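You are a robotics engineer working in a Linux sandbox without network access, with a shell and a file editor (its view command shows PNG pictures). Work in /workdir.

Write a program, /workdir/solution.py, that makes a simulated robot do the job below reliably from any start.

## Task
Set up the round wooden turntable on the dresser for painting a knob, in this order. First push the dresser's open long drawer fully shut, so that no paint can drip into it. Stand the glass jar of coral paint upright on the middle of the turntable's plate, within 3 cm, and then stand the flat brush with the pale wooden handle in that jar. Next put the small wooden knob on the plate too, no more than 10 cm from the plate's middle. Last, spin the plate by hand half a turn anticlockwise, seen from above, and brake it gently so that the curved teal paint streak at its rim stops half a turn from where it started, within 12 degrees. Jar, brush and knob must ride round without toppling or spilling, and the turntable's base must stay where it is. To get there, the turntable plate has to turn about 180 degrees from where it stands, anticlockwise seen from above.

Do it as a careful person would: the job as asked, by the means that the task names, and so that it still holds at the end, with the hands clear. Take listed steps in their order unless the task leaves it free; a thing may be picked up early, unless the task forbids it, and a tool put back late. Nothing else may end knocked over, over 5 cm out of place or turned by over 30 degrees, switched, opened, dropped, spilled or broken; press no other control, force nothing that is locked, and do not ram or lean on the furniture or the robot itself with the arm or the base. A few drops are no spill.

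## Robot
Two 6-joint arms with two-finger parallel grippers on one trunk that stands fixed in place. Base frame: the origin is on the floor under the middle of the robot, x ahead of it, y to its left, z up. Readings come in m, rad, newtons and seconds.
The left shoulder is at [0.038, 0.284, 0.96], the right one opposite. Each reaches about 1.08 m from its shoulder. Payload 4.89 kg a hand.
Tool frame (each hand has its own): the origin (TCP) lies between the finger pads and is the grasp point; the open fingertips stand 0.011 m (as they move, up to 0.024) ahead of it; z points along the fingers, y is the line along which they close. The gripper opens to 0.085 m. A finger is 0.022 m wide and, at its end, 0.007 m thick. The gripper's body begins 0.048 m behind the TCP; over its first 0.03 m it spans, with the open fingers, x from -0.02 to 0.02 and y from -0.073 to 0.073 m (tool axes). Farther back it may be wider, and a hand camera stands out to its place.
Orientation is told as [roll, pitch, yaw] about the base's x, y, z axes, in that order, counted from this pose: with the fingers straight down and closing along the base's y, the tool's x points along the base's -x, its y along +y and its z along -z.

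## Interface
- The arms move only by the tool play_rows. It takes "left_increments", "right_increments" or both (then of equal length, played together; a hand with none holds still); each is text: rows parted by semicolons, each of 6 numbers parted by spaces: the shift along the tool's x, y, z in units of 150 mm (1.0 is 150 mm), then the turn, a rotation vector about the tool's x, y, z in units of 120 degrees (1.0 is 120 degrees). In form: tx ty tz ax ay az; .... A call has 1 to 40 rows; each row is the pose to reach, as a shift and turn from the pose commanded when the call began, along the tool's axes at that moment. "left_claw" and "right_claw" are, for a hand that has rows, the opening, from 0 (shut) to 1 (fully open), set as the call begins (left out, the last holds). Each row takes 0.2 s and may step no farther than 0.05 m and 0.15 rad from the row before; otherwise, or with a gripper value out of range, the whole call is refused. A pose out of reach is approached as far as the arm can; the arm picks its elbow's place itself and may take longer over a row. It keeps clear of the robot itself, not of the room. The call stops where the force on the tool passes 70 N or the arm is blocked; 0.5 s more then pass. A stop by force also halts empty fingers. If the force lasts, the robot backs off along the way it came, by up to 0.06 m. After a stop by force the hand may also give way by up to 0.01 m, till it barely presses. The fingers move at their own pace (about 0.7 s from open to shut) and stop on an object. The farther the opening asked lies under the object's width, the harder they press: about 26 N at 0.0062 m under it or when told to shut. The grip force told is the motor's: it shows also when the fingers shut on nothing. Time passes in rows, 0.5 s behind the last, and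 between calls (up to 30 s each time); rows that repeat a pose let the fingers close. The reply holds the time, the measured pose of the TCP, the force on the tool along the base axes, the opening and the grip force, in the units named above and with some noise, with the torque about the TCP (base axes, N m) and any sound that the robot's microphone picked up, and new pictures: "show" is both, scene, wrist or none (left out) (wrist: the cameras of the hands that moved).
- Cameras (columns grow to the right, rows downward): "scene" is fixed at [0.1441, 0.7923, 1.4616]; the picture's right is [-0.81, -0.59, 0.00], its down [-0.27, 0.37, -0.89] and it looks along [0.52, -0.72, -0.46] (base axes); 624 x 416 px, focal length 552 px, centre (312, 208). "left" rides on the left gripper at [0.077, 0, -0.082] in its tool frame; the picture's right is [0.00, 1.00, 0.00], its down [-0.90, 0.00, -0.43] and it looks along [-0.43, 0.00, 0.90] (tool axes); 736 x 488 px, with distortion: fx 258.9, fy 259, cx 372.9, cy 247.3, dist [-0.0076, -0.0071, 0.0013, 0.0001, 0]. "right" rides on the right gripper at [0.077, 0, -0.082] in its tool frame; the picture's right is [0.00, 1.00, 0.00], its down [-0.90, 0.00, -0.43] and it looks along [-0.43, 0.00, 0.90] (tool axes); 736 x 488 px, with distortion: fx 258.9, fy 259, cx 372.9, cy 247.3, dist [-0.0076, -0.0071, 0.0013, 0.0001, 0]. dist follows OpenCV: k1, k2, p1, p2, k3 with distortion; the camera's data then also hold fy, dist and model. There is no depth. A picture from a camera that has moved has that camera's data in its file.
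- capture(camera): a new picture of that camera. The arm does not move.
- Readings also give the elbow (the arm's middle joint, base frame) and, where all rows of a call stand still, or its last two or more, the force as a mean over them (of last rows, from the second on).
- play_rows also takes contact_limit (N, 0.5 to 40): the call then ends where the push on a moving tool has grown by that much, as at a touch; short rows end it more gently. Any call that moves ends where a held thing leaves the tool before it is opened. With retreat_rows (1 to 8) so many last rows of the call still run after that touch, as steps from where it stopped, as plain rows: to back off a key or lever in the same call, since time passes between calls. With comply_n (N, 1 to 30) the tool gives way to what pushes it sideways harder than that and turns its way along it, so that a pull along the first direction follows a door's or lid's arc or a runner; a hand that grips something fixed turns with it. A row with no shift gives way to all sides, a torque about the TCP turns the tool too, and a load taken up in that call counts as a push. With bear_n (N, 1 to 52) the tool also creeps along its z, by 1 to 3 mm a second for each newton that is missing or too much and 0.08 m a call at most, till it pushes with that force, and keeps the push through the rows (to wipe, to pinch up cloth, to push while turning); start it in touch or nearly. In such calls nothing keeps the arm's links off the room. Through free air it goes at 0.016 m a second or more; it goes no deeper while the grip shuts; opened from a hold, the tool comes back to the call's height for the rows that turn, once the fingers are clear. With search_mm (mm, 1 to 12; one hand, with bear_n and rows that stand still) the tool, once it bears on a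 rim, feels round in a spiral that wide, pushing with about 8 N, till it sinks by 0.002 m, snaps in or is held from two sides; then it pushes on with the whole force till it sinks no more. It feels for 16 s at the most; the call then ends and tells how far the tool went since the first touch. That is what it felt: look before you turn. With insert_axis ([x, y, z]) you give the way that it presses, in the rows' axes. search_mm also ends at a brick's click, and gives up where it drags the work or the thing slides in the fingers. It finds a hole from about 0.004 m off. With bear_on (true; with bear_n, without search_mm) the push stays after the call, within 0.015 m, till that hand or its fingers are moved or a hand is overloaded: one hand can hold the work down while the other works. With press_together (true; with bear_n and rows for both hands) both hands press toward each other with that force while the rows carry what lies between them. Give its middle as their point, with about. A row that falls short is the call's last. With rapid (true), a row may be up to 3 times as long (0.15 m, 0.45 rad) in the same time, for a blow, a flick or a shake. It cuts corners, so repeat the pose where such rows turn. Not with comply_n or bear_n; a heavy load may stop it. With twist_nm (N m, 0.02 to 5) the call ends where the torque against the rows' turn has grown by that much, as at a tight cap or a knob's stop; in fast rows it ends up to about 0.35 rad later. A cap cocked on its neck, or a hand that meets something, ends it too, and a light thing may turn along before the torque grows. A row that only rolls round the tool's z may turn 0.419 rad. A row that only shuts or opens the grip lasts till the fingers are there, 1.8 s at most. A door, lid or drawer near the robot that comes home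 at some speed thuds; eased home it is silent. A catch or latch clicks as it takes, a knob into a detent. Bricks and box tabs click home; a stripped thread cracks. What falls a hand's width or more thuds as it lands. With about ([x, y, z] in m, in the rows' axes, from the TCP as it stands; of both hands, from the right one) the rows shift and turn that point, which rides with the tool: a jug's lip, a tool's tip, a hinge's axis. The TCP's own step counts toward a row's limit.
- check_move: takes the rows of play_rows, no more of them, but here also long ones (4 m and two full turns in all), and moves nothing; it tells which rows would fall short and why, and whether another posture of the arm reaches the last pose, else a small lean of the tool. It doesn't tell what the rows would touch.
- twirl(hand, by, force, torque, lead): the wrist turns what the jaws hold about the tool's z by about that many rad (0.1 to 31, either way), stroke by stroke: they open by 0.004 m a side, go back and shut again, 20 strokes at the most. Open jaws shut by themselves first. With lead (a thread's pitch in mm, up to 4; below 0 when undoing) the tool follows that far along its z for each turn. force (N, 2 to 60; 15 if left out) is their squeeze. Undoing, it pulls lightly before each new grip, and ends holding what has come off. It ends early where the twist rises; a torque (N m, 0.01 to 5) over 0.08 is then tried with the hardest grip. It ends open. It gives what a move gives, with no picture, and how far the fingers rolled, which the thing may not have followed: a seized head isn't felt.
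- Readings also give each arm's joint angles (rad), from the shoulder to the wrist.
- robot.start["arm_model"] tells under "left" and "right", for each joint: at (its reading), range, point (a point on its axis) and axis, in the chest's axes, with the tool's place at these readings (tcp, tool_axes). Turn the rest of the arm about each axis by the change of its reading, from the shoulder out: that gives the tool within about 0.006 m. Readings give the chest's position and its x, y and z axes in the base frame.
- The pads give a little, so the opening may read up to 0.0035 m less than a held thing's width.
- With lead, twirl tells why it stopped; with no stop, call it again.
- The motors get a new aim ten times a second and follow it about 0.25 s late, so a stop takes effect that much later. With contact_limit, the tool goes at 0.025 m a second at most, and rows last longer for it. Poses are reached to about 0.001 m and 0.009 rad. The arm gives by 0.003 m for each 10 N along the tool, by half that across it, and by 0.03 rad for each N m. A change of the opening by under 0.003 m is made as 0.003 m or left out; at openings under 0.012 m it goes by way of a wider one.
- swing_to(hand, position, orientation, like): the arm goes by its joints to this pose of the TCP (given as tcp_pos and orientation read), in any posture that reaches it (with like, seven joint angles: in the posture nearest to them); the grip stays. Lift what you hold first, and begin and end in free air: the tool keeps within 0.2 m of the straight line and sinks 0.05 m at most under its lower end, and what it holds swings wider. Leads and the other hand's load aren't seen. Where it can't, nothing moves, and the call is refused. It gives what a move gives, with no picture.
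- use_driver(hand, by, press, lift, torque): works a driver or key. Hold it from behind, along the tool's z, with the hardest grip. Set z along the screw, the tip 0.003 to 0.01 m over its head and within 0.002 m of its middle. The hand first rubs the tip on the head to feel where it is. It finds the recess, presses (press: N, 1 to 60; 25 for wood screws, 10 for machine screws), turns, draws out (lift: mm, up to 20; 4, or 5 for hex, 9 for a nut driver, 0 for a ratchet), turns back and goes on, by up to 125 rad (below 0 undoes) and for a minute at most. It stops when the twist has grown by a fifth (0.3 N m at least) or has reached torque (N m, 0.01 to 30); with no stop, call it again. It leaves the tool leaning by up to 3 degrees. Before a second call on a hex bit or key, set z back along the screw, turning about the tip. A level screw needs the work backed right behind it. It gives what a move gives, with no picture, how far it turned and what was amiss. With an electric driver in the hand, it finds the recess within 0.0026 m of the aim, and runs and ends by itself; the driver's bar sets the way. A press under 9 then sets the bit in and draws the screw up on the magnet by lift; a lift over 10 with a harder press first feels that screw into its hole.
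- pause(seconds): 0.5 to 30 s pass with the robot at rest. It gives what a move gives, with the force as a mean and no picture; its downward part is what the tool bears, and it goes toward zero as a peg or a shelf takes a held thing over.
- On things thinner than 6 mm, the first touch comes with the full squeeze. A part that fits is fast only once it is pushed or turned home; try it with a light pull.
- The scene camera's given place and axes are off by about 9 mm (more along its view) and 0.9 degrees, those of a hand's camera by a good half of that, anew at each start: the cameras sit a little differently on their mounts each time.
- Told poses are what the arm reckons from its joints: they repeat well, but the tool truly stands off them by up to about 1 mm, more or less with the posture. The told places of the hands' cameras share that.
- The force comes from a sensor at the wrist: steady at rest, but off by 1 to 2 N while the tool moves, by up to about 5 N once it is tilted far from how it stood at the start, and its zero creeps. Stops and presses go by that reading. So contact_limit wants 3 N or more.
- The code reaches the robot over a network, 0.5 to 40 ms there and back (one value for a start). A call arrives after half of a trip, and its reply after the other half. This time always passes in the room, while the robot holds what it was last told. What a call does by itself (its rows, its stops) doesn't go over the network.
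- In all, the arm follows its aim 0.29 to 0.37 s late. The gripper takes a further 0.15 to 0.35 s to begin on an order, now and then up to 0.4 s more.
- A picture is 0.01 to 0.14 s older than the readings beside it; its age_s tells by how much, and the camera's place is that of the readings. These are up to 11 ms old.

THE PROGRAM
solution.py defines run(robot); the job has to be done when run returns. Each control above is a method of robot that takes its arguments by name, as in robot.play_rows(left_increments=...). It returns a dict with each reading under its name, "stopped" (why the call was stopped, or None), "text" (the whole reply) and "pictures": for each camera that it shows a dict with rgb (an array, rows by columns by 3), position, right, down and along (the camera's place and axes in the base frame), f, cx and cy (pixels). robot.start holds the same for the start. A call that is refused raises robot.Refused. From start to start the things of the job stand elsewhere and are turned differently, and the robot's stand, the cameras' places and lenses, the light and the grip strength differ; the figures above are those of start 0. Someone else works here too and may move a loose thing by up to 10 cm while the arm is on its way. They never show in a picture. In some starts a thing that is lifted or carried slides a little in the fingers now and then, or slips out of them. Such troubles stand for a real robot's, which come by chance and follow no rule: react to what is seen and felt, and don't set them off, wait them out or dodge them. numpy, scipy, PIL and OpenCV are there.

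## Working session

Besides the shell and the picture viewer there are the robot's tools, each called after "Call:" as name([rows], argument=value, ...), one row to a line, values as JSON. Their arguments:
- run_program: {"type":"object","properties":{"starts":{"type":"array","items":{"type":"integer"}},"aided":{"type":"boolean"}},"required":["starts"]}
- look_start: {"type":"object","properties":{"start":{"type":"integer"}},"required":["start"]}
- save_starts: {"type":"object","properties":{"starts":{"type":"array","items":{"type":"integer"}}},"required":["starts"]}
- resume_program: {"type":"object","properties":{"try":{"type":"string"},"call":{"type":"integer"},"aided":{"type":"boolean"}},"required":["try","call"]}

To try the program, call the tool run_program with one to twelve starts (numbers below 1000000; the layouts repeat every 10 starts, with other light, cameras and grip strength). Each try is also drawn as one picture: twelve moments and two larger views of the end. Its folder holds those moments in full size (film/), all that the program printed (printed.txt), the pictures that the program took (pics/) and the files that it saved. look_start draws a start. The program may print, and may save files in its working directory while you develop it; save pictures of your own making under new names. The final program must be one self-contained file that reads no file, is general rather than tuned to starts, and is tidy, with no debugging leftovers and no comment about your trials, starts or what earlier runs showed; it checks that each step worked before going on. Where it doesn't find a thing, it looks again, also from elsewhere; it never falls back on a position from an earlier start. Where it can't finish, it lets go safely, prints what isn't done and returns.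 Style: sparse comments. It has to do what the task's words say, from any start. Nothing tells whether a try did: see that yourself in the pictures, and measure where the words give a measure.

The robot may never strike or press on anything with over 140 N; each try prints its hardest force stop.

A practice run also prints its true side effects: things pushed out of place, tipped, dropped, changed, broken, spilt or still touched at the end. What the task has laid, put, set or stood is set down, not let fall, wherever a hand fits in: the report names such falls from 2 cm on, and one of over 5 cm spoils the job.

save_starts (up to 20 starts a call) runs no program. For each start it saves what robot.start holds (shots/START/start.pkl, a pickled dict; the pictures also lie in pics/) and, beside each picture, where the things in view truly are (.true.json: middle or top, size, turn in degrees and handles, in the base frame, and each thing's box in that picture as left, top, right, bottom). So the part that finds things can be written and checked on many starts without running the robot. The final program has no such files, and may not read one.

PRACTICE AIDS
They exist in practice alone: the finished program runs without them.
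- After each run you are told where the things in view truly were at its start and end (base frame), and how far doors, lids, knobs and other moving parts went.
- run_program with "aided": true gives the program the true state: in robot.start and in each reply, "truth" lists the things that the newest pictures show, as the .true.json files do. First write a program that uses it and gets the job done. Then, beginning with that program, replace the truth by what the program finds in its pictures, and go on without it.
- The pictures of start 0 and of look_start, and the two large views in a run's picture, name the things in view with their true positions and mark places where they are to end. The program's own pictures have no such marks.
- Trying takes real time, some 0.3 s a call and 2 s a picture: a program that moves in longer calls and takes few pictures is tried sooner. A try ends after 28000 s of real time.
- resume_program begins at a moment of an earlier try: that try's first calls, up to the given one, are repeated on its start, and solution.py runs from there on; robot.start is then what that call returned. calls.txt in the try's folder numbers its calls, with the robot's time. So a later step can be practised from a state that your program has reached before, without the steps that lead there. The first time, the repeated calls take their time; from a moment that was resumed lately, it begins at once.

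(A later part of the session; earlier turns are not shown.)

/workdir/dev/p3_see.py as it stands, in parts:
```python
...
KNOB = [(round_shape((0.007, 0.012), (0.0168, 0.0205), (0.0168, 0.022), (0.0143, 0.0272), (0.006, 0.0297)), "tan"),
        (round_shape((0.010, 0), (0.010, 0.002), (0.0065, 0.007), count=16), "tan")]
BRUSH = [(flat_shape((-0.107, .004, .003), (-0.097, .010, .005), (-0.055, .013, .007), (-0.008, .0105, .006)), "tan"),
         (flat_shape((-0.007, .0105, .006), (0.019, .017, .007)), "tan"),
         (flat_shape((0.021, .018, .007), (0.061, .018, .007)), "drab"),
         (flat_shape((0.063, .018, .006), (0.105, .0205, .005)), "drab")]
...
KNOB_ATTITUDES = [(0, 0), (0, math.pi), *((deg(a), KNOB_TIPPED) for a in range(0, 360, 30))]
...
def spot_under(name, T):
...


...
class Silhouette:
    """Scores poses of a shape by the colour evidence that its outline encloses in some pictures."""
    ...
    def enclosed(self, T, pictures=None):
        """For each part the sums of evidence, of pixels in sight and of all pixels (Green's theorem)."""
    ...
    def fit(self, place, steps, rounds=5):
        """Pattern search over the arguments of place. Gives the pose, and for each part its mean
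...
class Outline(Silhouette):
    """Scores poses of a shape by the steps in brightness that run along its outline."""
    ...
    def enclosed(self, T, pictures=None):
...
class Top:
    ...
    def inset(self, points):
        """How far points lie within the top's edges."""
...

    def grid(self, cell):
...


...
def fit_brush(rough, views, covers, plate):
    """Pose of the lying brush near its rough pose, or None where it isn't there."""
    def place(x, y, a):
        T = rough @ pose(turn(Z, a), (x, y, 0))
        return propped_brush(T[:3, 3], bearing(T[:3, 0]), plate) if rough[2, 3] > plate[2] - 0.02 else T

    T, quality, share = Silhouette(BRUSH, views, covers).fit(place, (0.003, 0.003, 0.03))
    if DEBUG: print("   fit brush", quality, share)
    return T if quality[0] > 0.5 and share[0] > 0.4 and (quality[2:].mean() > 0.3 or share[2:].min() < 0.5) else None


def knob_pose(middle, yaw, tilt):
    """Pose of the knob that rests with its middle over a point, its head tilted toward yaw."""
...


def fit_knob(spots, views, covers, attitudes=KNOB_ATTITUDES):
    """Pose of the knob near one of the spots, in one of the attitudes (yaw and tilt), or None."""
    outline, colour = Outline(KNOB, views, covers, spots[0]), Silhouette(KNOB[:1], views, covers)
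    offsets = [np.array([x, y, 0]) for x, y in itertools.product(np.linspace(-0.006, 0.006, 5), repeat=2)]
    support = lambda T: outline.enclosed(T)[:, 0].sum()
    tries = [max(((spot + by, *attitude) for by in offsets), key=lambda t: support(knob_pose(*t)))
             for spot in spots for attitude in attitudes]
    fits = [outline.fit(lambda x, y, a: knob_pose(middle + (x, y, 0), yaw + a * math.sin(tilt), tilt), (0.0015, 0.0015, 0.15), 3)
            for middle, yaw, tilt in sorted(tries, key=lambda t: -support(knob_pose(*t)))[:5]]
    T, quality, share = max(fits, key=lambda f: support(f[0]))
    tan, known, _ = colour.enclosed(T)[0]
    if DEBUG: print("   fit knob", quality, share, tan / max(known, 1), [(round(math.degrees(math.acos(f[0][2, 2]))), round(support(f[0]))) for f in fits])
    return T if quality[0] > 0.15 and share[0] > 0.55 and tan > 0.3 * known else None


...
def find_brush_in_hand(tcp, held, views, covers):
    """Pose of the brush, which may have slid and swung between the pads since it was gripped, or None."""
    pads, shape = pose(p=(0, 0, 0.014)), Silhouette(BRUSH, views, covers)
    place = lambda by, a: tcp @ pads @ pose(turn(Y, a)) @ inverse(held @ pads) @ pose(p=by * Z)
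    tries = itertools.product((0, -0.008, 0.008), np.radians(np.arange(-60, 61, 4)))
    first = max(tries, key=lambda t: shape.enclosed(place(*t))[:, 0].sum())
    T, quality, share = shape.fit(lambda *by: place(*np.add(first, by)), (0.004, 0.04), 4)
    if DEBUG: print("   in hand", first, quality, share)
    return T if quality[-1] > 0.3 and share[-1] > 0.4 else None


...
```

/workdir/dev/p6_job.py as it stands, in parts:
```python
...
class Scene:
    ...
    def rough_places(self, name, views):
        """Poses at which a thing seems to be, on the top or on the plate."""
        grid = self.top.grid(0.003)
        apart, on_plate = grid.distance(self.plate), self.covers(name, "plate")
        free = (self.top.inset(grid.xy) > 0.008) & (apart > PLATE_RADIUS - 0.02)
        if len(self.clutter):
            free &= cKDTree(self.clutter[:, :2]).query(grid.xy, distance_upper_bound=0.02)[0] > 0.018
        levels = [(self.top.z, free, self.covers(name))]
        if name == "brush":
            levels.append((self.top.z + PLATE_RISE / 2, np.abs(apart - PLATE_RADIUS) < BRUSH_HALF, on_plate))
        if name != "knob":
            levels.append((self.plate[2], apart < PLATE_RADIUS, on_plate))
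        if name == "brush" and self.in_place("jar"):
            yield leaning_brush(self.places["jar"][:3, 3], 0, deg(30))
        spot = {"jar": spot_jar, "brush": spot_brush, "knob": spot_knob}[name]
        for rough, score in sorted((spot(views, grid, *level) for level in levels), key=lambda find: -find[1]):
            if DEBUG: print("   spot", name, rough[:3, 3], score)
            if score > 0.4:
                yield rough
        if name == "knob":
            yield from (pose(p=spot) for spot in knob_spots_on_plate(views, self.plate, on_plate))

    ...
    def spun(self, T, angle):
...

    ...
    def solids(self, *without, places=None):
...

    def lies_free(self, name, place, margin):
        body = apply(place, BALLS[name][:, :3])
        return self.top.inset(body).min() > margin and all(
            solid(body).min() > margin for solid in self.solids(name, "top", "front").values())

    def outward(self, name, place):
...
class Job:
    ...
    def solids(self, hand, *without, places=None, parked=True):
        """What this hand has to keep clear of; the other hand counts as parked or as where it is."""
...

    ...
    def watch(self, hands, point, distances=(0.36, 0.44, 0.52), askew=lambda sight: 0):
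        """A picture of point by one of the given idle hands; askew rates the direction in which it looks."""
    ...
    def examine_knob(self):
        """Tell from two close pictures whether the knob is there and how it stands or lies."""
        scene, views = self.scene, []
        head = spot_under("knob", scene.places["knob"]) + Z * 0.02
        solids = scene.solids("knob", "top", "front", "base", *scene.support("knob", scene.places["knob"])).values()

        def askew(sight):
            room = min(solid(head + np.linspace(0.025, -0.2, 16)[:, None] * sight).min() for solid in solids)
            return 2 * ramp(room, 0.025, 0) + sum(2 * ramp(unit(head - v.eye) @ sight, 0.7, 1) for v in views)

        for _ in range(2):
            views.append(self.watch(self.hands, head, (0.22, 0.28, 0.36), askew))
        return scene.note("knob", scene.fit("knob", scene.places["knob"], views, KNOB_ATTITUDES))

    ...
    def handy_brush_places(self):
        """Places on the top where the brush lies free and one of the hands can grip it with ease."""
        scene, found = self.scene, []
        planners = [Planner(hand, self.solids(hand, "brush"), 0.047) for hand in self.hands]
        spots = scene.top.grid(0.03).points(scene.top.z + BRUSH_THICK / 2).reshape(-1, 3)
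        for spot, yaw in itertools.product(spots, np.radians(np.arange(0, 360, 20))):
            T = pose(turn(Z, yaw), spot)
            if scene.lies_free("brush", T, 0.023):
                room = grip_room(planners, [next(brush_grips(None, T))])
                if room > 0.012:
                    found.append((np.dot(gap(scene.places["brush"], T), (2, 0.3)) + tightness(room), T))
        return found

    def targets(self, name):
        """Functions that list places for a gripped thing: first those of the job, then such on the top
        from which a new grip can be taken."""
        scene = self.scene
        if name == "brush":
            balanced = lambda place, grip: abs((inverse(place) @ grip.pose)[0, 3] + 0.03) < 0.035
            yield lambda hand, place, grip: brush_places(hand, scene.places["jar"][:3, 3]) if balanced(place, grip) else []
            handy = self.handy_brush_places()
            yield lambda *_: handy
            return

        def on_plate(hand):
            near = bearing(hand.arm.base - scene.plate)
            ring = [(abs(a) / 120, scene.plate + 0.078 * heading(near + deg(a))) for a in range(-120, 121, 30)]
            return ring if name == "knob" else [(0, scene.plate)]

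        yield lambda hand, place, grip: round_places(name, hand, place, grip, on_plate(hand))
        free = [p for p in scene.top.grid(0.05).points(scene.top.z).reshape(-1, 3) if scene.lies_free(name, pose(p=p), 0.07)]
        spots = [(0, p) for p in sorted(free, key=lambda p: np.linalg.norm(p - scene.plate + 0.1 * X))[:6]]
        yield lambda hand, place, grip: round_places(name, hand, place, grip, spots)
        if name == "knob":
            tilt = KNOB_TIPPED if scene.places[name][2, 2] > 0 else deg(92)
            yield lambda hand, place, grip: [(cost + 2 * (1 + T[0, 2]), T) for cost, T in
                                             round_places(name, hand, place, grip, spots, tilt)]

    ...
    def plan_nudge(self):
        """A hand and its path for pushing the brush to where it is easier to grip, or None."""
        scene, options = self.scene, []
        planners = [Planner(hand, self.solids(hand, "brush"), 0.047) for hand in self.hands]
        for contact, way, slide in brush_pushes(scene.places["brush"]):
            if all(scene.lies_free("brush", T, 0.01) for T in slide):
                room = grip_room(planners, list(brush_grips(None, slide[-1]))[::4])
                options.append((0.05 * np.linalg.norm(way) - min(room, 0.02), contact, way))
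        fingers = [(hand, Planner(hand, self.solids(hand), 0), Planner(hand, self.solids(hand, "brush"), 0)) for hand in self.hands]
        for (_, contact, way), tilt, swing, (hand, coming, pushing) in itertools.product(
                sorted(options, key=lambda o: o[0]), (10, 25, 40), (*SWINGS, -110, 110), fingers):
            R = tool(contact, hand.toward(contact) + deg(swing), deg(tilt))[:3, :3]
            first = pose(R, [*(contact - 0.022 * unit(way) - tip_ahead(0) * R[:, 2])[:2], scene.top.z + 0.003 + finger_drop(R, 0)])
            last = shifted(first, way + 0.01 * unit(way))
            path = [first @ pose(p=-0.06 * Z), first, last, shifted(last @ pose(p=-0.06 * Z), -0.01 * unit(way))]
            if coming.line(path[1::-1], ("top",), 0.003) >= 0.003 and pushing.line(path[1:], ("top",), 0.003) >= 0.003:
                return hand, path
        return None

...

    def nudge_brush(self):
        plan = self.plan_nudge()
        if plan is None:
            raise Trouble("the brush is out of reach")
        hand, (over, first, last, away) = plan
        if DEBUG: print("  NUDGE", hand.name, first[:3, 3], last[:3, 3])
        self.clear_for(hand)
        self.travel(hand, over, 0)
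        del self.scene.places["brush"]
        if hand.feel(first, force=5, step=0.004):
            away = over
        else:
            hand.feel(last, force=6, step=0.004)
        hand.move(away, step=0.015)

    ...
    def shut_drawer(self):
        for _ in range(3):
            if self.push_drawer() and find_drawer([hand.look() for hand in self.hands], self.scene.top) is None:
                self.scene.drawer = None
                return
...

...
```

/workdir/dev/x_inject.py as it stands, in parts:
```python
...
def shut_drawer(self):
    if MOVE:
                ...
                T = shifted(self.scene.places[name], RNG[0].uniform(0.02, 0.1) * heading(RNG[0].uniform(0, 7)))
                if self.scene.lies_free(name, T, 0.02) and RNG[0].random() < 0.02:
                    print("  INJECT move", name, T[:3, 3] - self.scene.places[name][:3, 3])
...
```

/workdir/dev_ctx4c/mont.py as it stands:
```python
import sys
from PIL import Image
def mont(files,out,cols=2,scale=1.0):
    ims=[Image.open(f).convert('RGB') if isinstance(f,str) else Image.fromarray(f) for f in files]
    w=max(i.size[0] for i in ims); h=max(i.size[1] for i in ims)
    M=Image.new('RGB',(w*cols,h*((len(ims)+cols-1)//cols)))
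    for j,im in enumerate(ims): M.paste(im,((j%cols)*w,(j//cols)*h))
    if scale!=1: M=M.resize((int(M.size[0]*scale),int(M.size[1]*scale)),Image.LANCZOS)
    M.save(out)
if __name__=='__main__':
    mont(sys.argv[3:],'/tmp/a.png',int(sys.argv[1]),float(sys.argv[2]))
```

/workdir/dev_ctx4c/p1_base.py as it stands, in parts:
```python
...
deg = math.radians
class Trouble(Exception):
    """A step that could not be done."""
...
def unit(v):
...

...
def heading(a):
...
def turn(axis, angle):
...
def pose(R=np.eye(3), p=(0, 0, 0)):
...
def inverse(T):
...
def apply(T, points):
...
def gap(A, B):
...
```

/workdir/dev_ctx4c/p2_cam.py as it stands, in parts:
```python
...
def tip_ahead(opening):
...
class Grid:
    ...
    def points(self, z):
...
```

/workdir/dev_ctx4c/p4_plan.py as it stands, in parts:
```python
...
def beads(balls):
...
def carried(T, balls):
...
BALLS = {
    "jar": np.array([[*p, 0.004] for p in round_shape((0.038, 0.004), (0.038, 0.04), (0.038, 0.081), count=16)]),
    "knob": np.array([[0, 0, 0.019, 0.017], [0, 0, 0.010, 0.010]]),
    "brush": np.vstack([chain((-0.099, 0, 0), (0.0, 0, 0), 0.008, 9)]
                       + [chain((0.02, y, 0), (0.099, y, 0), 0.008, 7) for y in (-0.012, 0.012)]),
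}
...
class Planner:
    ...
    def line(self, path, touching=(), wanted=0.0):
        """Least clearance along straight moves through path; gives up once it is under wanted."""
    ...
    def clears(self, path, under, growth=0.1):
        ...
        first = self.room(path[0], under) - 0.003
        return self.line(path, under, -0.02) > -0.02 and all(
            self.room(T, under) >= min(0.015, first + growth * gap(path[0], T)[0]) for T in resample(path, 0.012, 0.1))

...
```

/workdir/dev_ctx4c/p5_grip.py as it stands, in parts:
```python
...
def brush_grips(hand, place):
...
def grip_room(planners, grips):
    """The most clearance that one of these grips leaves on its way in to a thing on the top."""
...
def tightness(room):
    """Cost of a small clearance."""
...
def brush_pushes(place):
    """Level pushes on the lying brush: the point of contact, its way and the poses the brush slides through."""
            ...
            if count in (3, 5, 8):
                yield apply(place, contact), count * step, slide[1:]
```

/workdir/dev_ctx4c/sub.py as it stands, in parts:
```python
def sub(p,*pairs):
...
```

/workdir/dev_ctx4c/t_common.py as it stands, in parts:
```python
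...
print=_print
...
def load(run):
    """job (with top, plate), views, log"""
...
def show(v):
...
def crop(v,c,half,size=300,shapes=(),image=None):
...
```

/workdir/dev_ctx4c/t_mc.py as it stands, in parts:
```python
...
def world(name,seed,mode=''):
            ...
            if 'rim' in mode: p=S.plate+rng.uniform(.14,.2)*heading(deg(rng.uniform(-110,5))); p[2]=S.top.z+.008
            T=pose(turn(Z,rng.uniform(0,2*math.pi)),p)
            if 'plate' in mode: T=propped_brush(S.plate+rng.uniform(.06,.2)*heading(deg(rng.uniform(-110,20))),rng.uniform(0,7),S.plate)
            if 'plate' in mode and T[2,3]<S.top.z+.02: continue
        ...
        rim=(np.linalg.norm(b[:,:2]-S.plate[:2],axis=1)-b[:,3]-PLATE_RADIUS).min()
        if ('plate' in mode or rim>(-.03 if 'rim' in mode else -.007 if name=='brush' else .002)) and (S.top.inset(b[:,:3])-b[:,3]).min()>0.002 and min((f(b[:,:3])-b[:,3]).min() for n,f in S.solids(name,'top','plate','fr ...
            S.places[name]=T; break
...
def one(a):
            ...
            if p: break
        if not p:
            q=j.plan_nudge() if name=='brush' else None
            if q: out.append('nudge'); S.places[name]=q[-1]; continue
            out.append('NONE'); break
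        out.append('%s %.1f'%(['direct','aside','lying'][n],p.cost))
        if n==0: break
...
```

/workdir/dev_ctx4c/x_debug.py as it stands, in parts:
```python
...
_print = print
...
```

View /tmp/v.png

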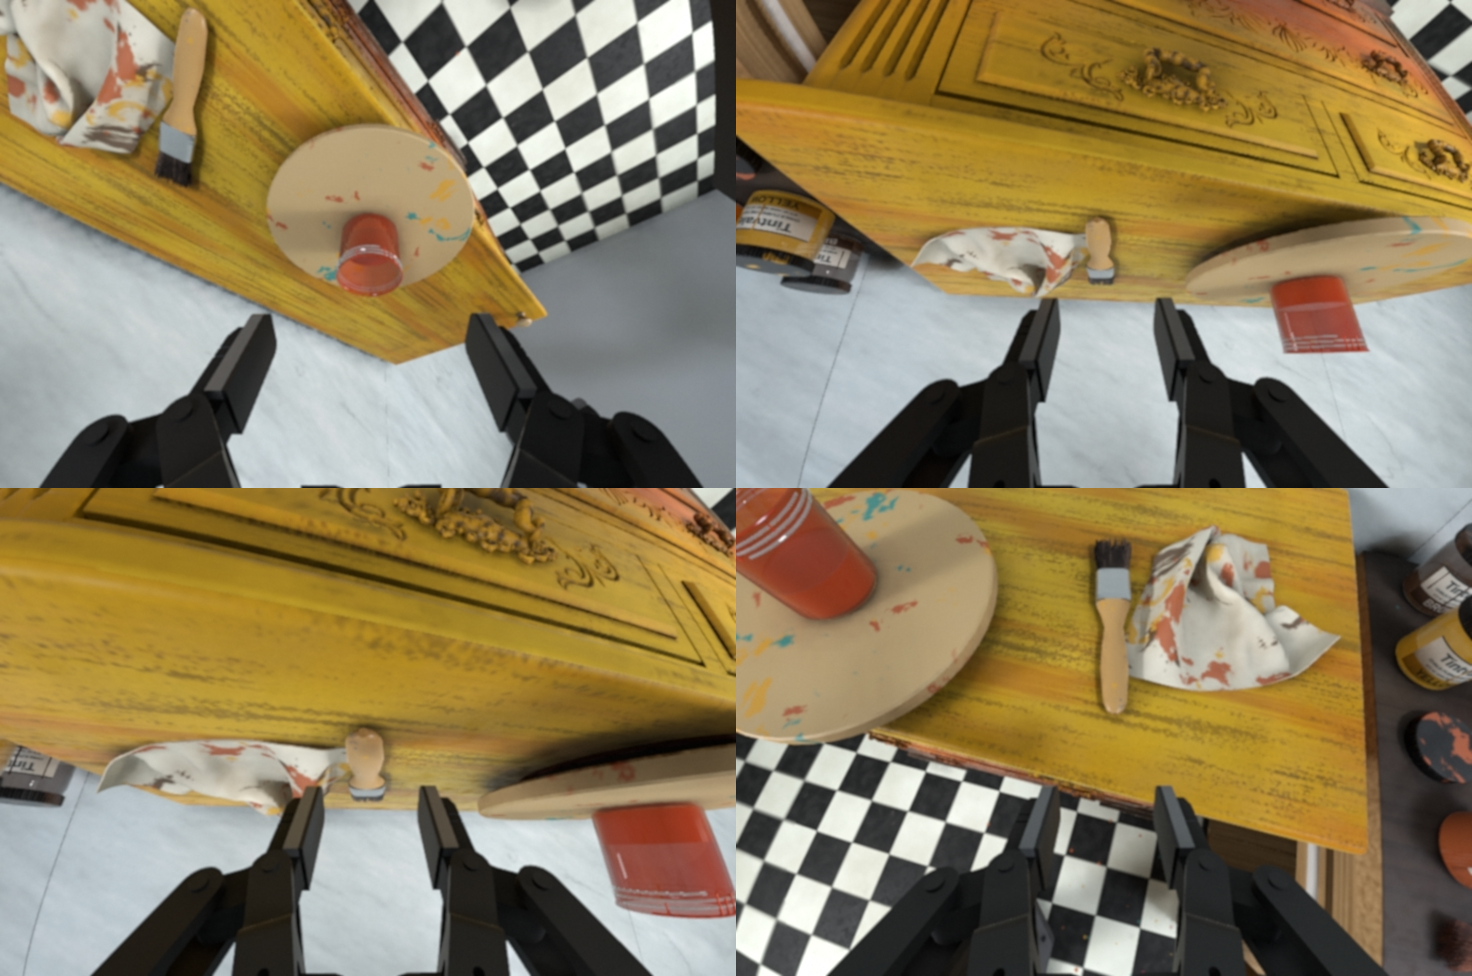

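```bash
cd /workdir; for s in 102 103 106 108; do echo == $s; grep -v "^     \. " runs/014_start$s/trace.txt | grep -B4 -A9 "FOUND .* None" | cut -c1-170; done
```

```text
== 102
Done: spin the plate half a turn
    pic 31 right ['check_load', 'examine_knob', 'watch']
    pic 32 left ['check_load', 'examine_knob', 'watch']
   fit knob [0.1364 0.162 ] [1. 1.] 0.967 [(0, 39), (72, 27), (72, 25), (72, 20), (72, 18)]
  FOUND knob None None
    pic 33 left ['review', 'inspect', 'watch']
    pic 34 right ['review', 'inspect', 'watch']
  plate [-1.5  0.   0. ]
   fit jar [0.9587] [1.]
  FOUND jar [ 0.758 -0.001  0.983] 148 0
   brush in jar 216.0 38.0 [ 0.7298 -0.0252  1.0327] [0.5721] [0.7386]
  FOUND brush [ 0.73  -0.025  1.033] 39 50
    pic 35 left ['tour', 'inspect', 'watch']
    pic 36 right ['tour', 'inspect', 'watch']
== 103
   fit brush [0.9339 0.957  0.3815 0.87  ] [1.0001 0.9953 0.9801 0.999 ]
  FOUND brush [ 0.813 -0.231  0.912] 0 0
    pic 18 left ['put', 'brush_has_swung', 'watch']
   in hand (0, np.float64(0.0)) [ 1.0131  0.8219 -0.0284  0.2764] [0.2279 0.8184 0.9999 0.6517]
  FOUND brush None None
  set down brush [ 0.      0.     -1.4321]
    pic 19 left ['review', 'inspect', 'watch']
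    pic 20 right ['review', 'inspect', 'watch']
  plate [-1.25 -0.25  0.  ]
   fit jar [0.9496] [1.]
  FOUND jar [ 0.762 -0.     0.983] -35 0
   brush in jar 36.0 38.0 [0.7858 0.0171 1.0337] [0.7853] [0.993]
  FOUND brush [0.786 0.017 1.034] -144 51
Done: stand the brush in the jar
== 106
   fit brush [0.8657 0.8574 0.3749 0.8692] [1.0005 0.9802 0.8603 0.8196]
  FOUND brush [ 0.871 -0.166  0.913] -80 0
    pic 20 left ['put', 'brush_has_swung', 'watch']
   in hand (0, np.float64(0.0)) [ 1.2835  0.9049 -0.3404  0.1275] [0.2122 0.829  1.0001 0.668 ]
  FOUND brush None None
  set down brush [ 0.     0.    -1.037]
    pic 21 left ['review', 'inspect', 'watch']
    pic 22 right ['review', 'inspect', 'watch']
  plate [-1.  0.  0.]
   fit jar [0.9558] [1.]
  FOUND jar [ 0.66  -0.     0.983] -34 0
   brush in jar 42.0 38.0 [0.6871 0.0225 1.0328] [0.8448] [0.9922]
  FOUND brush [0.687 0.023 1.033] -141 50
Done: stand the brush in the jar
== 108
Done: spin the plate half a turn
    pic 31 right ['check_load', 'examine_knob', 'watch']
    pic 32 left ['check_load', 'examine_knob', 'watch']
   fit knob [0.1263 0.1453] [1. 1.] 0.98 [(0, 32), (72, 25), (72, 20), (72, 26), (72, 27)]
  FOUND knob None None
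    pic 33 left ['review', 'inspect', 'watch']
    pic 34 right ['review', 'inspect', 'watch']
  plate [-0.75 -0.25  0.  ]
   fit jar [0.9653] [1.]
  FOUND jar [0.659 0.001 0.981] 146 0
   brush in jar 192.0 38.0 [ 0.6233 -0.0089  1.0334] [0.6441] [0.8211]
  FOUND brush [ 0.623 -0.009  1.033] 8 52
    pic 35 left ['tour', 'inspect', 'watch']
    pic 36 right ['tour', 'inspect', 'watch']
--
  FOUND knob [ 0.721 -0.046  0.953] 6 72
    pic 37 right ['search', 'examine_knob', 'watch']
    pic 38 left ['search', 'examine_knob', 'watch']
   fit knob [0.131  0.1596] [1. 1.] 0.975 [(72, 27), (72, 31), (0, 34), (72, 14), (180, 10)]
  FOUND knob None None
    pic 39 left ['check_load', 'search', 'tour']
    pic 40 right ['check_load', 'search', 'tour']
   spot knob [ 0.7889 -0.4954  0.903 ] 0.17
   fit knob [0.197  0.3668] [1. 1.] 1.009 [(72, 60), (72, 40), (72, 39), (0, 40), (72, 36)]
  FOUND knob [ 0.721 -0.048  0.953] 10 72
    pic 41 right ['search', 'examine_knob', 'watch']
    pic 42 left ['search', 'examine_knob', 'watch']
   fit knob [0.1914 0.0341] [1. 1.] 0.997 [(0, 37), (72, 23), (72, 14), (72, 25), (72, 23)]
  FOUND knob [ 0.725 -0.048  0.954] 0 0
```

```bash
cd /workdir/dev; cat > /tmp/a.py <<'E'
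import sys; sys.path.insert(0,'/workdir/dev')
from t_common import *
rows=[]
j,V,L=load('014_start108'); S=j.scene; k=pose(p=[.724,-.048,S.plate[2]])
rows.append(np.hstack([crop(V[i],k[:3,3]+Z*.015,.04,240) for i in (31,32,37,38,41,42)]))
j,V,L=load('014_start102'); S=j.scene; k=pose(p=[.828,-.04,S.plate[2]])
r=[crop(V[i],k[:3,3]+Z*.015,.04,240) for i in (31,32)]
for run,i in (('014_start103',18),('014_start106',20)):
    j,V,L=load(run); h=[v for v in L[i]['holds'].values() if v[0]][0]; T=h[2]@inverse(h[1])
    r+=[crop(V[i],T[:3,3],.14,240,[(T,BRUSH,(0,255,0))]),crop(V[i],T[:3,3],.14,240,image=show(V[i]))]
rows.append(np.hstack(r))
cv2.imwrite('/tmp/v.png',np.vstack(rows)[...,::-1])
E
OMP_NUM_THREADS=1 python3 /tmp/a.py; grep -h "in hand" ../runs/01[0-4]*/trace.txt | sed 's/np.float64//' | cut -c1-120 | head -60
```

```text
   in hand (0, (0.0)) [ 0.8957  0.7964 -0.4619  0.3686] [0.4252 0.9692 0.9998 0.6396]
   in hand (0, (0.0)) [ 0.743   0.747  -0.1706  0.3818] [0.6759 0.2924 0.7078 0.6717]
   in hand (0, (0.0)) [1.0482 0.5119 0.7073 0.9311] [0.373  0.9667 1.     0.6752]
   in hand (0, (0.0)) [1.2559 0.8434 0.392  0.886 ] [0.2244 0.9252 1.0003 0.6491]
   in hand (0, (0.0)) [0.8484 0.992  0.1944 0.6877] [0.5019 0.2642 0.9514 0.6921]
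   in hand (0, (0.0)) [0.9155 4.4435 0.7819 0.9507] [ 0.4849 -0.0034  0.7118  0.6418]
   in hand (0, (0.0)) [0.9018 0.9173 0.2083 0.515 ] [0.3085 0.8999 0.9999 0.6597]
   in hand (0, (0.0)) [ 0.8107  0.8224 -0.1422  0.4758] [0.3643 0.679  0.9993 0.6535]
   in hand (0, (0.0)) [ 0.8502  0.6631 -0.2375  0.3047] [0.6502 0.3335 0.8455 0.6471]
   in hand (0, (0.0)) [ 0.8281  0.825  -0.481   0.3077] [0.368  0.9586 1.     0.6522]
   in hand (0, (0.0)) [0.9707 0.7061 0.2359 0.7804] [0.3113 0.9527 0.9956 0.6411]
   in hand (0, (0.0)) [ 0.835   1.4369 -0.0156  0.6358] [0.5144 0.0453 0.6156 0.6595]
   in hand (0, (0.0)) [ 1.0131  0.8219 -0.0284  0.2764] [0.2279 0.8184 0.9999 0.6517]
   in hand (0, (0.0)) [ 1.0619  0.8064 -0.1111  0.4372] [0.1792 0.8125 0.9999 0.6268]
   in hand (0, (0.0)) [1.4256 0.9168 0.5551 0.851 ] [0.2639 0.9346 1.0004 0.648 ]
   in hand (0, (0.0)) [ 1.2835  0.9049 -0.3404  0.1275] [0.2122 0.829  1.0001 0.668 ]
   in hand (0, (0.0)) [0.8393 0.8729 0.283  0.6959] [0.4312 0.9416 0.9998 0.6915]
   in hand (0, (0.0)) [0.8618 0.9041 0.1754 0.8477] [0.4021 0.9138 1.     0.6565]
```

View /tmp/v.png

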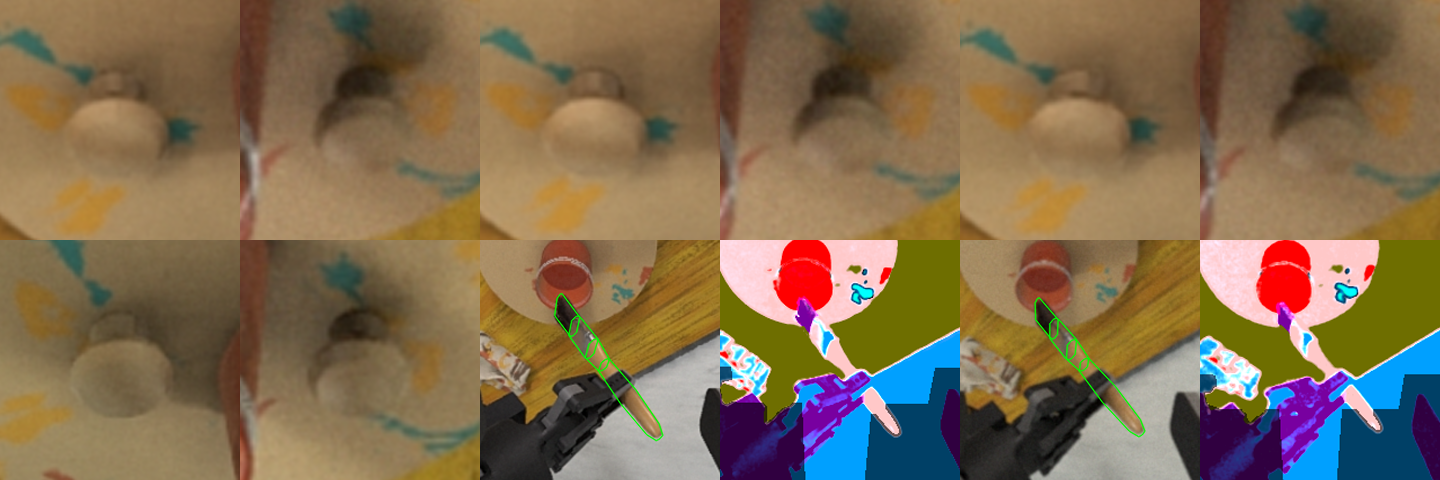

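```bash
cd /workdir/dev; cat t9.py; grep -h -A1 "fit knob" ../runs/01[1-4]*/trace.txt | grep -B1 "FOUND knob" | grep "fit knob" | sed 's/[][(),]/ /g' | awk '{printf "%.2f %.2f | %s %s | %s %s\n",$3,$4,$8,$9,$10,$11}' | sort -n | head -24
```

```text
from t_common import *
from builtins import print as _print
import re,multiprocessing as mp
def one(r):
    j,V,L=load(r); S=j.scene; out=[]
    ks=[k for k in range(len(L)) if 'examine_knob' in L[k]['caller']]
    for a,b in zip(ks[::2],ks[1::2]):
        t=L[b]['truth'].get('wooden knob') or L[a]['truth'].get('wooden knob'); S.places=dict(L[b]['places'])
        if not t: continue
        lines=[]; sys.modules['t_common'].print=lambda *a: lines.append(a)
        T=S.fit('knob',S.places['knob'],[V[a],V[b]],KNOB_ATTITUDES); q=lines[-1]
        tilt=None if T is None else round(math.degrees(math.acos(np.clip(T[2,2],-1,1))))
        off=np.linalg.norm(spot_under('knob',S.places['knob'])[:2]-t['centre'][:2])*1000
        out.append('%s %s %2d %s true %3d off %3.0f got %s err %s q %s %s'%('ok ' if (tilt is None and off>15) or (tilt is not None and abs(tilt-t['tilt'])<15) else 'BAD',r,b,'plate' if t['centre'][2]>.94 else 'top  ',t['tilt'],off,tilt,T is not None and round(np.linalg.norm(apply(T,Z*.015)-t['centre'])*1000),q[1].round(2),q[4]))
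    return out
if __name__=='__main__':
    runs=sorted(os.path.basename(d) for p in sys.argv[1:] for d in glob.glob('/workdir/runs/%s_start*'%p))
    with mp.Pool(2) as P:
        for o in P.map(one,runs,1): o and _print('\n'.join(o))
-0.10 0.14 | 0 -3 |  
-0.09 0.02 | 0 -10 |  
-0.05 -0.09 | 0 -8 |  
-0.03 -0.00 | 72 -10 | 72 -16
-0.03 0.05 | 72 -2 |  
-0.03 0.19 | 72 4 |  
-0.01 0.48 | 72 4 | 72 7
0.02 0.00 | 0 2 |  
0.03 0.06 | 72 7 |  
0.07 0.04 | 72 11 | 72 -7
0.09 0.19 | 72 14 |  
0.12 0.00 | 180 18 | 72 9
0.13 0.15 | 0 32 | 72 25
0.13 0.16 | 72 27 | 72 31
0.14 0.16 | 0 39 | 72 27
0.15 0.13 | 0 30 | 72 24
0.16 0.17 | 0 35 | 72 35
0.18 0.12 | 72 38 | 0 36
0.19 -0.03 | 0 32 | 72 25
0.19 -0.03 | 72 15 | 180 8
0.19 0.03 | 0 37 | 72 23
0.20 -0.22 | 72 3 | 72 -3
0.20 -0.25 | 72 -4 | 72 -4
0.20 0.01 | 0 36 | 72 33
```

```bash
cd /workdir/dev; cat > t11.py <<'E'
# true / false knob scores on the plate
from t_common import *
from builtins import print as _print
import multiprocessing as mp
def stats(S,rough,views):
    covers=S.covers('knob','plate'); spots=[spot_under('knob',rough)]; attitudes=KNOB_ATTITUDES
    outline, colour = Outline(KNOB, views, covers, spots[0]), Silhouette(KNOB[:1], views, covers)
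    offsets = [np.array([x, y, 0]) for x, y in itertools.product(np.linspace(-0.006, 0.006, 5), repeat=2)]
    support = lambda T: outline.enclosed(T)[:, 0].sum()
    tries = [max(((spot + by, *attitude) for by in offsets), key=lambda t: support(knob_pose(*t))) for spot in spots for attitude in attitudes]
    fits = [outline.fit(lambda x, y, a: knob_pose(middle + (x, y, 0), yaw + a * math.sin(tilt), tilt), (0.0015, 0.0015, 0.15), 3)
            for middle, yaw, tilt in sorted(tries, key=lambda t: -support(knob_pose(*t)))[:5]]
    fits.sort(key=lambda f:-support(f[0])); T,q,sh=fits[0]; e=outline.enclosed(T); tan,known,_=colour.enclosed(T)[0]
    tilt=lambda T: round(math.degrees(math.acos(np.clip(T[2,2],-1,1))))
    other=[support(f[0]) for f in fits if tilt(f[0])!=tilt(T)]
    return dict(tilt=tilt(T),head=q[0],foot=q[1],all=e[:,0].sum()/max(e[:,1].sum(),1),sup=e[:,0].sum(),share=sh[0],tan=tan/max(known,1),other=max(other,default=0),dist=[round(np.linalg.norm(v.eye-T[:3,3]),2) for v in views])
def one(r):
    j,V,L=load(r); S=j.scene; out=[]
    ks=[k for k in range(len(L)) if 'examine_knob' in L[k]['caller']]
    for a,b in zip(ks[::2],ks[1::2]):
        S.places=dict(L[b]['places']); K=S.places['knob']
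        if S.support('knob',K)!=('plate',): continue
        t=L[b]['truth'].get('wooden knob') or L[a]['truth'].get('wooden knob')
        if t and np.linalg.norm(spot_under('knob',K)[:2]-t['centre'][:2])>.01: continue
        out.append((r,b,L[b]['caller'][-3],t['tilt'] if t else 0,stats(S,K,[V[a],V[b]])))
        for an in (-.7,.7): out.append((r,b,'empty',None,stats(S,S.spun(K,an),[V[a],V[b]])))
    return out
if __name__=='__main__':
    runs=sorted(os.path.basename(d) for p in sys.argv[1:] for d in glob.glob('/workdir/runs/%s_start*'%p))
    with mp.Pool(2) as P: R=sum(P.map(one,runs,1),[])
    f=lambda r:'%s %d %s true %s '%r[:4]+' '.join('%s %s'%(k,round(v,2) if isinstance(v,float) else v) for k,v in r[4].items()).replace('np.float64','')
    for r in sorted((r for r in R if r[2]!='empty'),key=lambda r:r[4]['all']): _print(f(r))
    for r in sorted((r for r in R if r[2]=='empty' and r[4]['share']>.55 and r[4]['tan']>.3),key=lambda r:-r[4]['all'])[:12]: _print(f(r))
E
time OMP_NUM_THREADS=1 python3 t11.py 011 012 013 014
```

```text
014_start108 32 check_load true 0 tilt 0 head 0.13 foot 0.15 all 0.13 sup 32.37 share 1.0 tan 0.98 other 26.54 dist [(0.29), (0.29)]
013_start5 49 check_load true 0 tilt 0 head 0.19 foot -0.03 all 0.13 sup 31.98 share 1.0 tan 0.94 other 24.85 dist [(0.29), (0.3)]
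014_start108 38 search true 0 tilt 0 head 0.13 foot 0.16 all 0.14 sup 34.03 share 1.0 tan 0.97 other 31.36 dist [(0.29), (0.29)]
014_start102 32 check_load true 0 tilt 0 head 0.14 foot 0.16 all 0.14 sup 38.88 share 1.0 tan 0.97 other 26.84 dist [(0.23), (0.29)]
014_start108 42 search true 0 tilt 0 head 0.19 foot 0.03 all 0.15 sup 36.93 share 1.0 tan 1.0 other 24.64 dist [(0.29), (0.29)]
013_start1 63 check_load true 0 tilt 0 head 0.2 foot 0.01 all 0.15 sup 36.07 share 1.0 tan 0.97 other 33.36 dist [(0.3), (0.29)]
013_start9 44 fetch true 0 tilt 0 head 0.21 foot 0.04 all 0.17 sup 46.55 share 1.0 tan 0.99 other 27.23 dist [(0.29), (0.23)]
013_start7 57 check_load true 0 tilt 0 head 0.24 foot 0.0 all 0.17 sup 41.66 share 1.0 tan 0.99 other 33.72 dist [(0.29), (0.3)]
014_start107 32 check_load true 0 tilt 0 head 0.2 foot 0.15 all 0.19 sup 44.63 share 1.0 tan 0.98 other 18.1 dist [(0.29), (0.29)]
014_start105 34 check_load true 0 tilt 0 head 0.27 foot -0.05 all 0.19 sup 45.89 share 1.0 tan 0.99 other 35.86 dist [(0.3), (0.29)]
014_start101 34 check_load true 0 tilt 72 head 0.25 foot 0.09 all 0.19 sup 48.53 share 1.0 tan 0.71 other 42.56 dist [(0.28), (0.29)]
014_start102 24 fetch true 0 tilt 0 head 0.23 foot 0.09 all 0.19 sup 52.6 share 1.0 tan 1.0 other 41.54 dist [(0.23), (0.29)]
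014_start105 26 fetch true 0 tilt 0 head 0.24 foot 0.04 all 0.2 sup 52.47 share 1.0 tan 0.98 other 21.79 dist [(0.23), (0.3)]
012_start3 63 check_load true 0 tilt 0 head 0.22 foot 0.13 all 0.2 sup 46.6 share 1.0 tan 0.99 other 33.43 dist [(0.3), (0.3)]
012_start3 69 search true 0 tilt 0 head 0.26 foot 0.06 all 0.21 sup 49.05 share 1.0 tan 0.99 other 38.44 dist [(0.3), (0.29)]
014_start101 40 search true 0 tilt 0 head 0.23 foot 0.12 all 0.21 sup 48.57 share 1.0 tan 0.98 other 29.6 dist [(0.29), (0.3)]
012_start4 67 check_load true 0 tilt 0 head 0.23 foot 0.17 all 0.21 sup 51.84 share 1.0 tan 0.99 other 32.05 dist [(0.3), (0.28)]
014_start104 32 check_load true 0 tilt 0 head 0.24 foot 0.14 all 0.22 sup 51.31 share 1.0 tan 0.99 other 25.41 dist [(0.3), (0.29)]
014_start106 26 fetch true 0 tilt 0 head 0.25 foot 0.14 all 0.22 sup 58.98 share 1.0 tan 0.99 other 20.89 dist [(0.24), (0.29)]
013_start5 41 fetch true 0 tilt 0 head 0.31 foot 0.02 all 0.23 sup 62.08 share 1.0 tan 1.0 other 16.4 dist [(0.24), (0.29)]
013_start7 49 fetch true 0 tilt 0 head 0.28 foot 0.1 all 0.24 sup 61.84 share 1.0 tan 0.98 other 45.77 dist [(0.29), (0.24)]
013_start1 55 fetch true 0 tilt 0 head 0.3 foot 0.06 all 0.24 sup 64.22 share 1.0 tan 1.0 other 47.25 dist [(0.31), (0.23)]
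014_start104 24 fetch true 0 tilt 0 head 0.31 foot 0.04 all 0.25 sup 65.21 share 1.0 tan 0.99 other 31.03 dist [(0.23), (0.3)]
014_start102 38 search true 0 tilt 0 head 0.29 foot 0.13 all 0.25 sup 67.46 share 1.0 tan 0.99 other 40.76 dist [(0.23), (0.3)]
014_start101 26 fetch true 0 tilt 0 head 0.28 foot 0.18 all 0.26 sup 68.33 share 1.0 tan 1.0 other 45.4 dist [(0.24), (0.29)]
014_start103 24 fetch true 0 tilt 0 head 0.34 foot 0.02 all 0.26 sup 69.95 share 1.0 tan 1.0 other 27.59 dist [(0.23), (0.3)]
011_start0 24 fetch true 0 tilt 0 head 0.36 foot -0.03 all 0.26 sup 71.13 share 1.0 tan 0.98 other 34.03 dist [(0.23), (0.29)]
014_start100 24 fetch true 0 tilt 0 head 0.34 foot 0.01 all 0.26 sup 69.31 share 1.0 tan 0.99 other 31.36 dist [(0.23), (0.3)]
012_start4 59 fetch true 0 tilt 0 head 0.32 foot 0.1 all 0.26 sup 73.67 share 1.0 tan 0.98 other 27.7 dist [(0.3), (0.22)]
014_start100 32 check_load true 0 tilt 0 head 0.29 foot 0.21 all 0.27 sup 72.22 share 1.0 tan 1.0 other 33.69 dist [(0.24), (0.29)]
013_start8 42 check_load true 0 tilt 0 head 0.36 foot 0.03 all 0.27 sup 72.28 share 1.0 tan 1.0 other 48.09 dist [(0.25), (0.29)]
013_start9 52 check_load true 0 tilt 0 head 0.33 foot 0.1 all 0.28 sup 65.83 share 1.0 tan 1.0 other 31.88 dist [(0.29), (0.29)]
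014_start106 34 check_load true 0 tilt 0 head 0.34 foot 0.08 all 0.28 sup 74.45 share 1.0 tan 1.0 other 51.13 dist [(0.23), (0.3)]
014_start108 24 fetch true 0 tilt 0 head 0.34 foot 0.11 all 0.28 sup 78.12 share 1.0 tan 0.99 other 50.51 dist [(0.23), (0.29)]
014_start103 32 check_load true 0 tilt 0 head 0.31 foot 0.2 all 0.28 sup 76.36 share 1.0 tan 1.0 other 68.6 dist [(0.24), (0.29)]
011_start6 28 fetch true 0 tilt 0 head 0.35 foot 0.13 all 0.29 sup 79.63 share 1.0 tan 0.97 other 30.64 dist [(0.23), (0.3)]
013_start8 36 search true 0 tilt 0 head 0.37 foot 0.07 all 0.29 sup 79.07 share 1.0 tan 0.99 other 57.47 dist [(0.23), (0.31)]
013_start7 36 search true 180 tilt 180 head 0.38 foot 0.2 all 0.3 sup 76.18 share 1.0 tan 0.97 other 49.11 dist [(0.21), (0.35)]
011_start0 32 check_load true 0 tilt 0 head 0.35 foot 0.19 all 0.31 sup 84.64 share 1.0 tan 1.0 other 55.36 dist [(0.23), (0.29)]
014_start107 24 fetch true 0 tilt 0 head 0.39 foot 0.13 all 0.32 sup 86.57 share 1.0 tan 1.0 other 46.39 dist [(0.23), (0.29)]
011_start6 36 check_load true 0 tilt 0 head 0.38 foot 0.16 all 0.33 sup 87.72 share 1.0 tan 0.99 other 47.9 dist [(0.24), (0.28)]
012_start3 55 fetch true 0 tilt 0 head 0.42 foot 0.12 all 0.35 sup 92.02 share 1.0 tan 0.95 other 53.4 dist [(0.24), (0.3)]
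013_start9 36 search true 180 tilt 180 head 0.47 foot 0.29 all 0.39 sup 126.06 share 1.0 tan 0.99 other 49.01 dist [(0.21), (0.21)]
014_start105 34 empty true None tilt 72 head 0.22 foot 0.05 all 0.16 sup 22.7 share 1.0 tan 1.0 other 0.26 dist [(0.25), (0.31)]
013_start5 49 empty true None tilt 72 head 0.14 foot 0.07 all 0.14 sup 22.22 share 1.0 tan 0.95 other 0 dist [(0.24), (0.33)]
014_start101 40 empty true None tilt 72 head 0.17 foot 0.03 all 0.13 sup 20.84 share 1.0 tan 0.94 other -9.38 dist [(0.24), (0.33)]
014_start107 32 empty true None tilt 72 head 0.09 foot 0.1 all 0.12 sup 21.47 share 1.0 tan 0.86 other -3.48 dist [(0.24), (0.33)]
012_start4 67 empty true None tilt 72 head 0.2 foot -0.05 all 0.12 sup 18.24 share 1.0 tan 1.0 other -10.9 dist [(0.25), (0.31)]
014_start101 34 empty true None tilt 72 head 0.2 foot 0.01 all 0.12 sup 17.89 share 1.0 tan 0.99 other 0 dist [(0.24), (0.32)]
014_start108 32 empty true None tilt 72 head 0.15 foot 0.05 all 0.11 sup 19.7 share 1.0 tan 0.83 other -6.27 dist [(0.24), (0.32)]
012_start3 69 empty true None tilt 72 head 0.14 foot 0.03 all 0.11 sup 16.13 share 1.0 tan 1.0 other 0 dist [(0.25), (0.32)]
013_start7 57 empty true None tilt 72 head 0.17 foot -0.01 all 0.1 sup 16.23 share 1.0 tan 0.94 other -20.79 dist [(0.24), (0.33)]
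013_start1 63 empty true None tilt 72 head 0.15 foot -0.03 all 0.1 sup 24.19 share 1.0 tan 0.76 other 9.94 dist [(0.34), (0.24)]
014_start101 34 empty true None tilt 72 head 0.1 foot 0.04 all 0.08 sup 18.83 share 1.0 tan 0.94 other -11.56 dist [(0.33), (0.25)]
013_start1 63 empty true None tilt 72 head 0.13 foot 0.12 all 0.07 sup 11.01 share 1.0 tan 0.96 other -7.86 dist [(0.25), (0.31)]
real	0m31.985s
user	0m57.209s
sys	0m2.164s
```

```bash
cd /workdir/dev; python3 - <<'E'
from sub import sub
sub('p3_see.py',
("""(quality[2:].mean() > 0.3 or share[2:].min() < 0.5) else None""","""(quality[-1] > 0.3 or share[-1] < 0.5) else None"""),
("""    return T if quality[-1] > 0.3 and share[-1] > 0.4 else None""","""    return T if quality[-1] > 0.05 and share[-1] > 0.4 else None"""),
("""    T, quality, share = max(fits, key=lambda f: support(f[0]))
""","""    T, quality, share = max(fits, key=lambda f: support(f[0]) * (1.25 if f[0][2, 2] > 0.9 else 1))
"""),
("return T if quality[0] > 0.15 and share[0] > 0.55 and tan","return T if quality @ (0.75, 0.25) > 0.1 and share[0] > 0.55 and tan"))
sub('p4_plan.py',("self.line(path, under, -0.02) > -0.02","self.line(path, under, -0.04) > -0.04"))
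sub('p6_job.py',
("""    def lies_free(self, name, place, margin):
        body = apply(place, BALLS[name][:, :3])
        return self.top.inset(body).min() > margin and all(
            solid(body).min() > margin for solid in self.solids(name, "top", "front").values())
""","""    def clearances(self, name, places):
        \"\"\"For each of the places, how far a thing's core there is from the top's edges and from each solid.\"\"\"
        body = np.vstack([apply(T, BALLS[name][:, :3]) for T in places])
        distances = [f(body) for f in (self.top.inset, *self.solids(name, "top", "front").values())]
        return np.reshape(distances, (len(distances), len(places), -1)).min(2).T

    def free_places(self, name, places, margin):
        return [T for T in places if self.clearances(name, [T]).min() > margin]
"""),
("""        for spot, yaw in itertools.product(spots, np.radians(np.arange(0, 360, 20))):
            T = pose(turn(Z, yaw), spot)
            if scene.lies_free("brush", T, 0.023):
                room = grip_room(planners, [next(brush_grips(None, T))])
                if room > 0.012:
                    found.append((np.dot(gap(scene.places["brush"], T), (2, 0.3)) + tightness(room), T))
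""","""        places = [pose(turn(Z, deg(yaw)), spot) for spot in spots for yaw in range(0, 360, 20)]
        for T in scene.free_places("brush", places, 0.023):
            room = grip_room(planners, [next(brush_grips(None, T))])
            if room > 0.012:
                found.append((np.dot(gap(scene.places["brush"], T), (2, 0.3)) + tightness(room), T))
"""),
("""        free = [p for p in scene.top.grid(0.05).points(scene.top.z).reshape(-1, 3) if scene.lies_free(name, pose(p=p), 0.07)]
""","""        places = [pose(p=p) for p in scene.top.grid(0.05).points(scene.top.z).reshape(-1, 3)]
        free = [T[:3, 3] for T in scene.free_places(name, places, 0.07)]
"""),
("""        for contact, way, slide in brush_pushes(scene.places["brush"]):
            if all(scene.lies_free("brush", T, 0.01) for T in slide):
""","""        for contact, way, slide in brush_pushes(scene.places["brush"]):
            now, *later = scene.clearances("brush", slide)
            if np.all(later > np.minimum(now - 0.002, 0.01)):
"""),
("""        \"\"\"Tell from two close pictures whether""","""        \"\"\"Tell from close pictures whether"""),
("""        for _ in range(2):
            views.append(self.watch(self.hands, head""","""        for _ in range(3):
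            views.append(self.watch(self.hands, head"""),
("""    def nudge_brush(self):
        plan = self.plan_nudge()
        if plan is None:
            raise Trouble("the brush is out of reach")
        hand, (over, first, last, away) = plan
""","""    def nudge_brush(self, hand, path):
        over, first, last, away = path
"""),
("""                break
        else:
            if name == "brush":
                return self.nudge_brush()
            raise Trouble(f"the {name} is out of reach")
""","""                break
        nudge = name == "brush" and (plan is None or plan.cost > 4.2) and self.plan_nudge()
        if nudge:
            return self.nudge_brush(*nudge)
        if plan is None:
            raise Trouble(f"the {name} is out of reach")
"""))
sub('p5_grip.py',("count * step, slide[1:]","count * step, slide[:]"))
sub('x_inject.py',("self.scene.lies_free(name, T, 0.02)","self.scene.free_places(name, [T], 0.02)"))
sub('t_mc.py',
("""            T=pose(turn(Z,rng.uniform(0,2*math.pi)),p)
""","""            if 'rag' in mode: p=S.clutter[:,:3].mean(0)+rng.uniform(.05,.17)*heading(deg(rng.uniform(20,200))); p[2]=S.top.z+.008
            T=pose(turn(Z,rng.uniform(0,2*math.pi)),p)
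            if 'rag' in mode:
                b=carried(T,BALLS[name]); d=beads(S.clutter)(b[:,:3])-b[:,3]
                if not (((d<0).mean()>.15 and (d<0).mean()<.6) if 'onrag' in mode else -.008<d.min()<.006): continue
"""),
("S.solids(name,'top','plate','front')","S.solids(name,'top','plate','front',*['clutter']*('rag' in mode))"),
("""        if not p:
            q=j.plan_nudge() if name=='brush' else None
            if q: out.append('nudge'); S.places[name]=q[-1]; continue
            out.append('NONE'); break
""","""        q=name=='brush' and (not p or p.cost>4.2) and j.plan_nudge()
        if q:
            way=q[1][2][:3,3]-q[1][1][:3,3]; way-=.01*unit(way); c=apply(q[1][1],Z*tip_ahead(0))+.022*unit(way)
            S.places[name]=min(brush_pushes(S.places[name]),key=lambda o:np.linalg.norm(o[1]-way)+np.linalg.norm((o[0]-c)[:2]))[2][-1]
            out.append('nudge'); continue
        if not p: out.append('NONE'); break
"""))
E
cat > /tmp/a.py <<'E'
import sys; sys.path.insert(0,'/workdir/dev')
from t_common import *
j,V,L=load('014_start109'); S=j.scene; S.places=dict(L[24]['places'])
for h in j.hands: h.aim=h.home
t=time.time(); q=j.plan_nudge(); print(time.time()-t, S.places['brush'][:3,3], q and (q[0].name,[T[:3,3] for T in q[1]]))
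t=time.time(); print(len(j.handy_brush_places()),time.time()-t)
E
export OMP_NUM_THREADS=1; python3 /tmp/a.py; time python3 t_mc.py brush "range(10,70)" rag
```

```text
3.733053207397461 [ 0.7636 -0.2599  0.9141] ('right', [array([ 0.8738, -0.228 ,  0.9937]), array([ 0.8842, -0.2274,  0.9346]), array([ 0.8455, -0.2376,  0.9346]), array([ 0.8448, -0.2356,  0.9937])])
960 5.144574165344238
23 tx 0.76 rel [ 0.04 -0.26] yaw 174 gap 0.088: nudge aside 2.2 direct 0.6 15s
24 tx 0.71 rel [ 0.2  -0.31] yaw 119 gap 0.109: nudge aside 1.6 direct 0.4 14s
33 tx 0.76 rel [ 0.2  -0.32] yaw 127 gap 0.116: nudge aside 4.0 direct 0.5 20s
55 tx 0.76 rel [ 0.2  -0.31] yaw 122 gap 0.108: nudge aside 2.3 direct 0.5 15s
67 tx 0.66 rel [-0.02 -0.36] yaw -84 gap 0.104: nudge aside 1.5 direct 0.3 16s
brush rag 60 direct 32 none 0
real	2m3.244s
user	3m45.039s
sys	0m2.449s
```

```bash
cd /workdir/dev; export OMP_NUM_THREADS=1; time python3 t_mc.py brush "range(10,50)" onrag
```

```text
10 tx 0.71 rel [ 0.06 -0.3 ] yaw 48 gap 0.090: nudge aside 1.9 direct 0.5 18s
16 tx 0.66 rel [ 0.01 -0.3 ] yaw -150 gap 0.112: nudge aside 2.2 direct 0.3 15s
20 tx 0.71 rel [ 0.11 -0.28] yaw 26 gap 0.134: nudge aside 1.4 direct 0.5 17s
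33 tx 0.76 rel [ 0.04 -0.3 ] yaw 129 gap 0.057: nudge aside 2.2 direct 0.6 18s
brush onrag 40 direct 20 none 0
real	1m27.526s
user	2m47.751s
sys	0m1.703s
```

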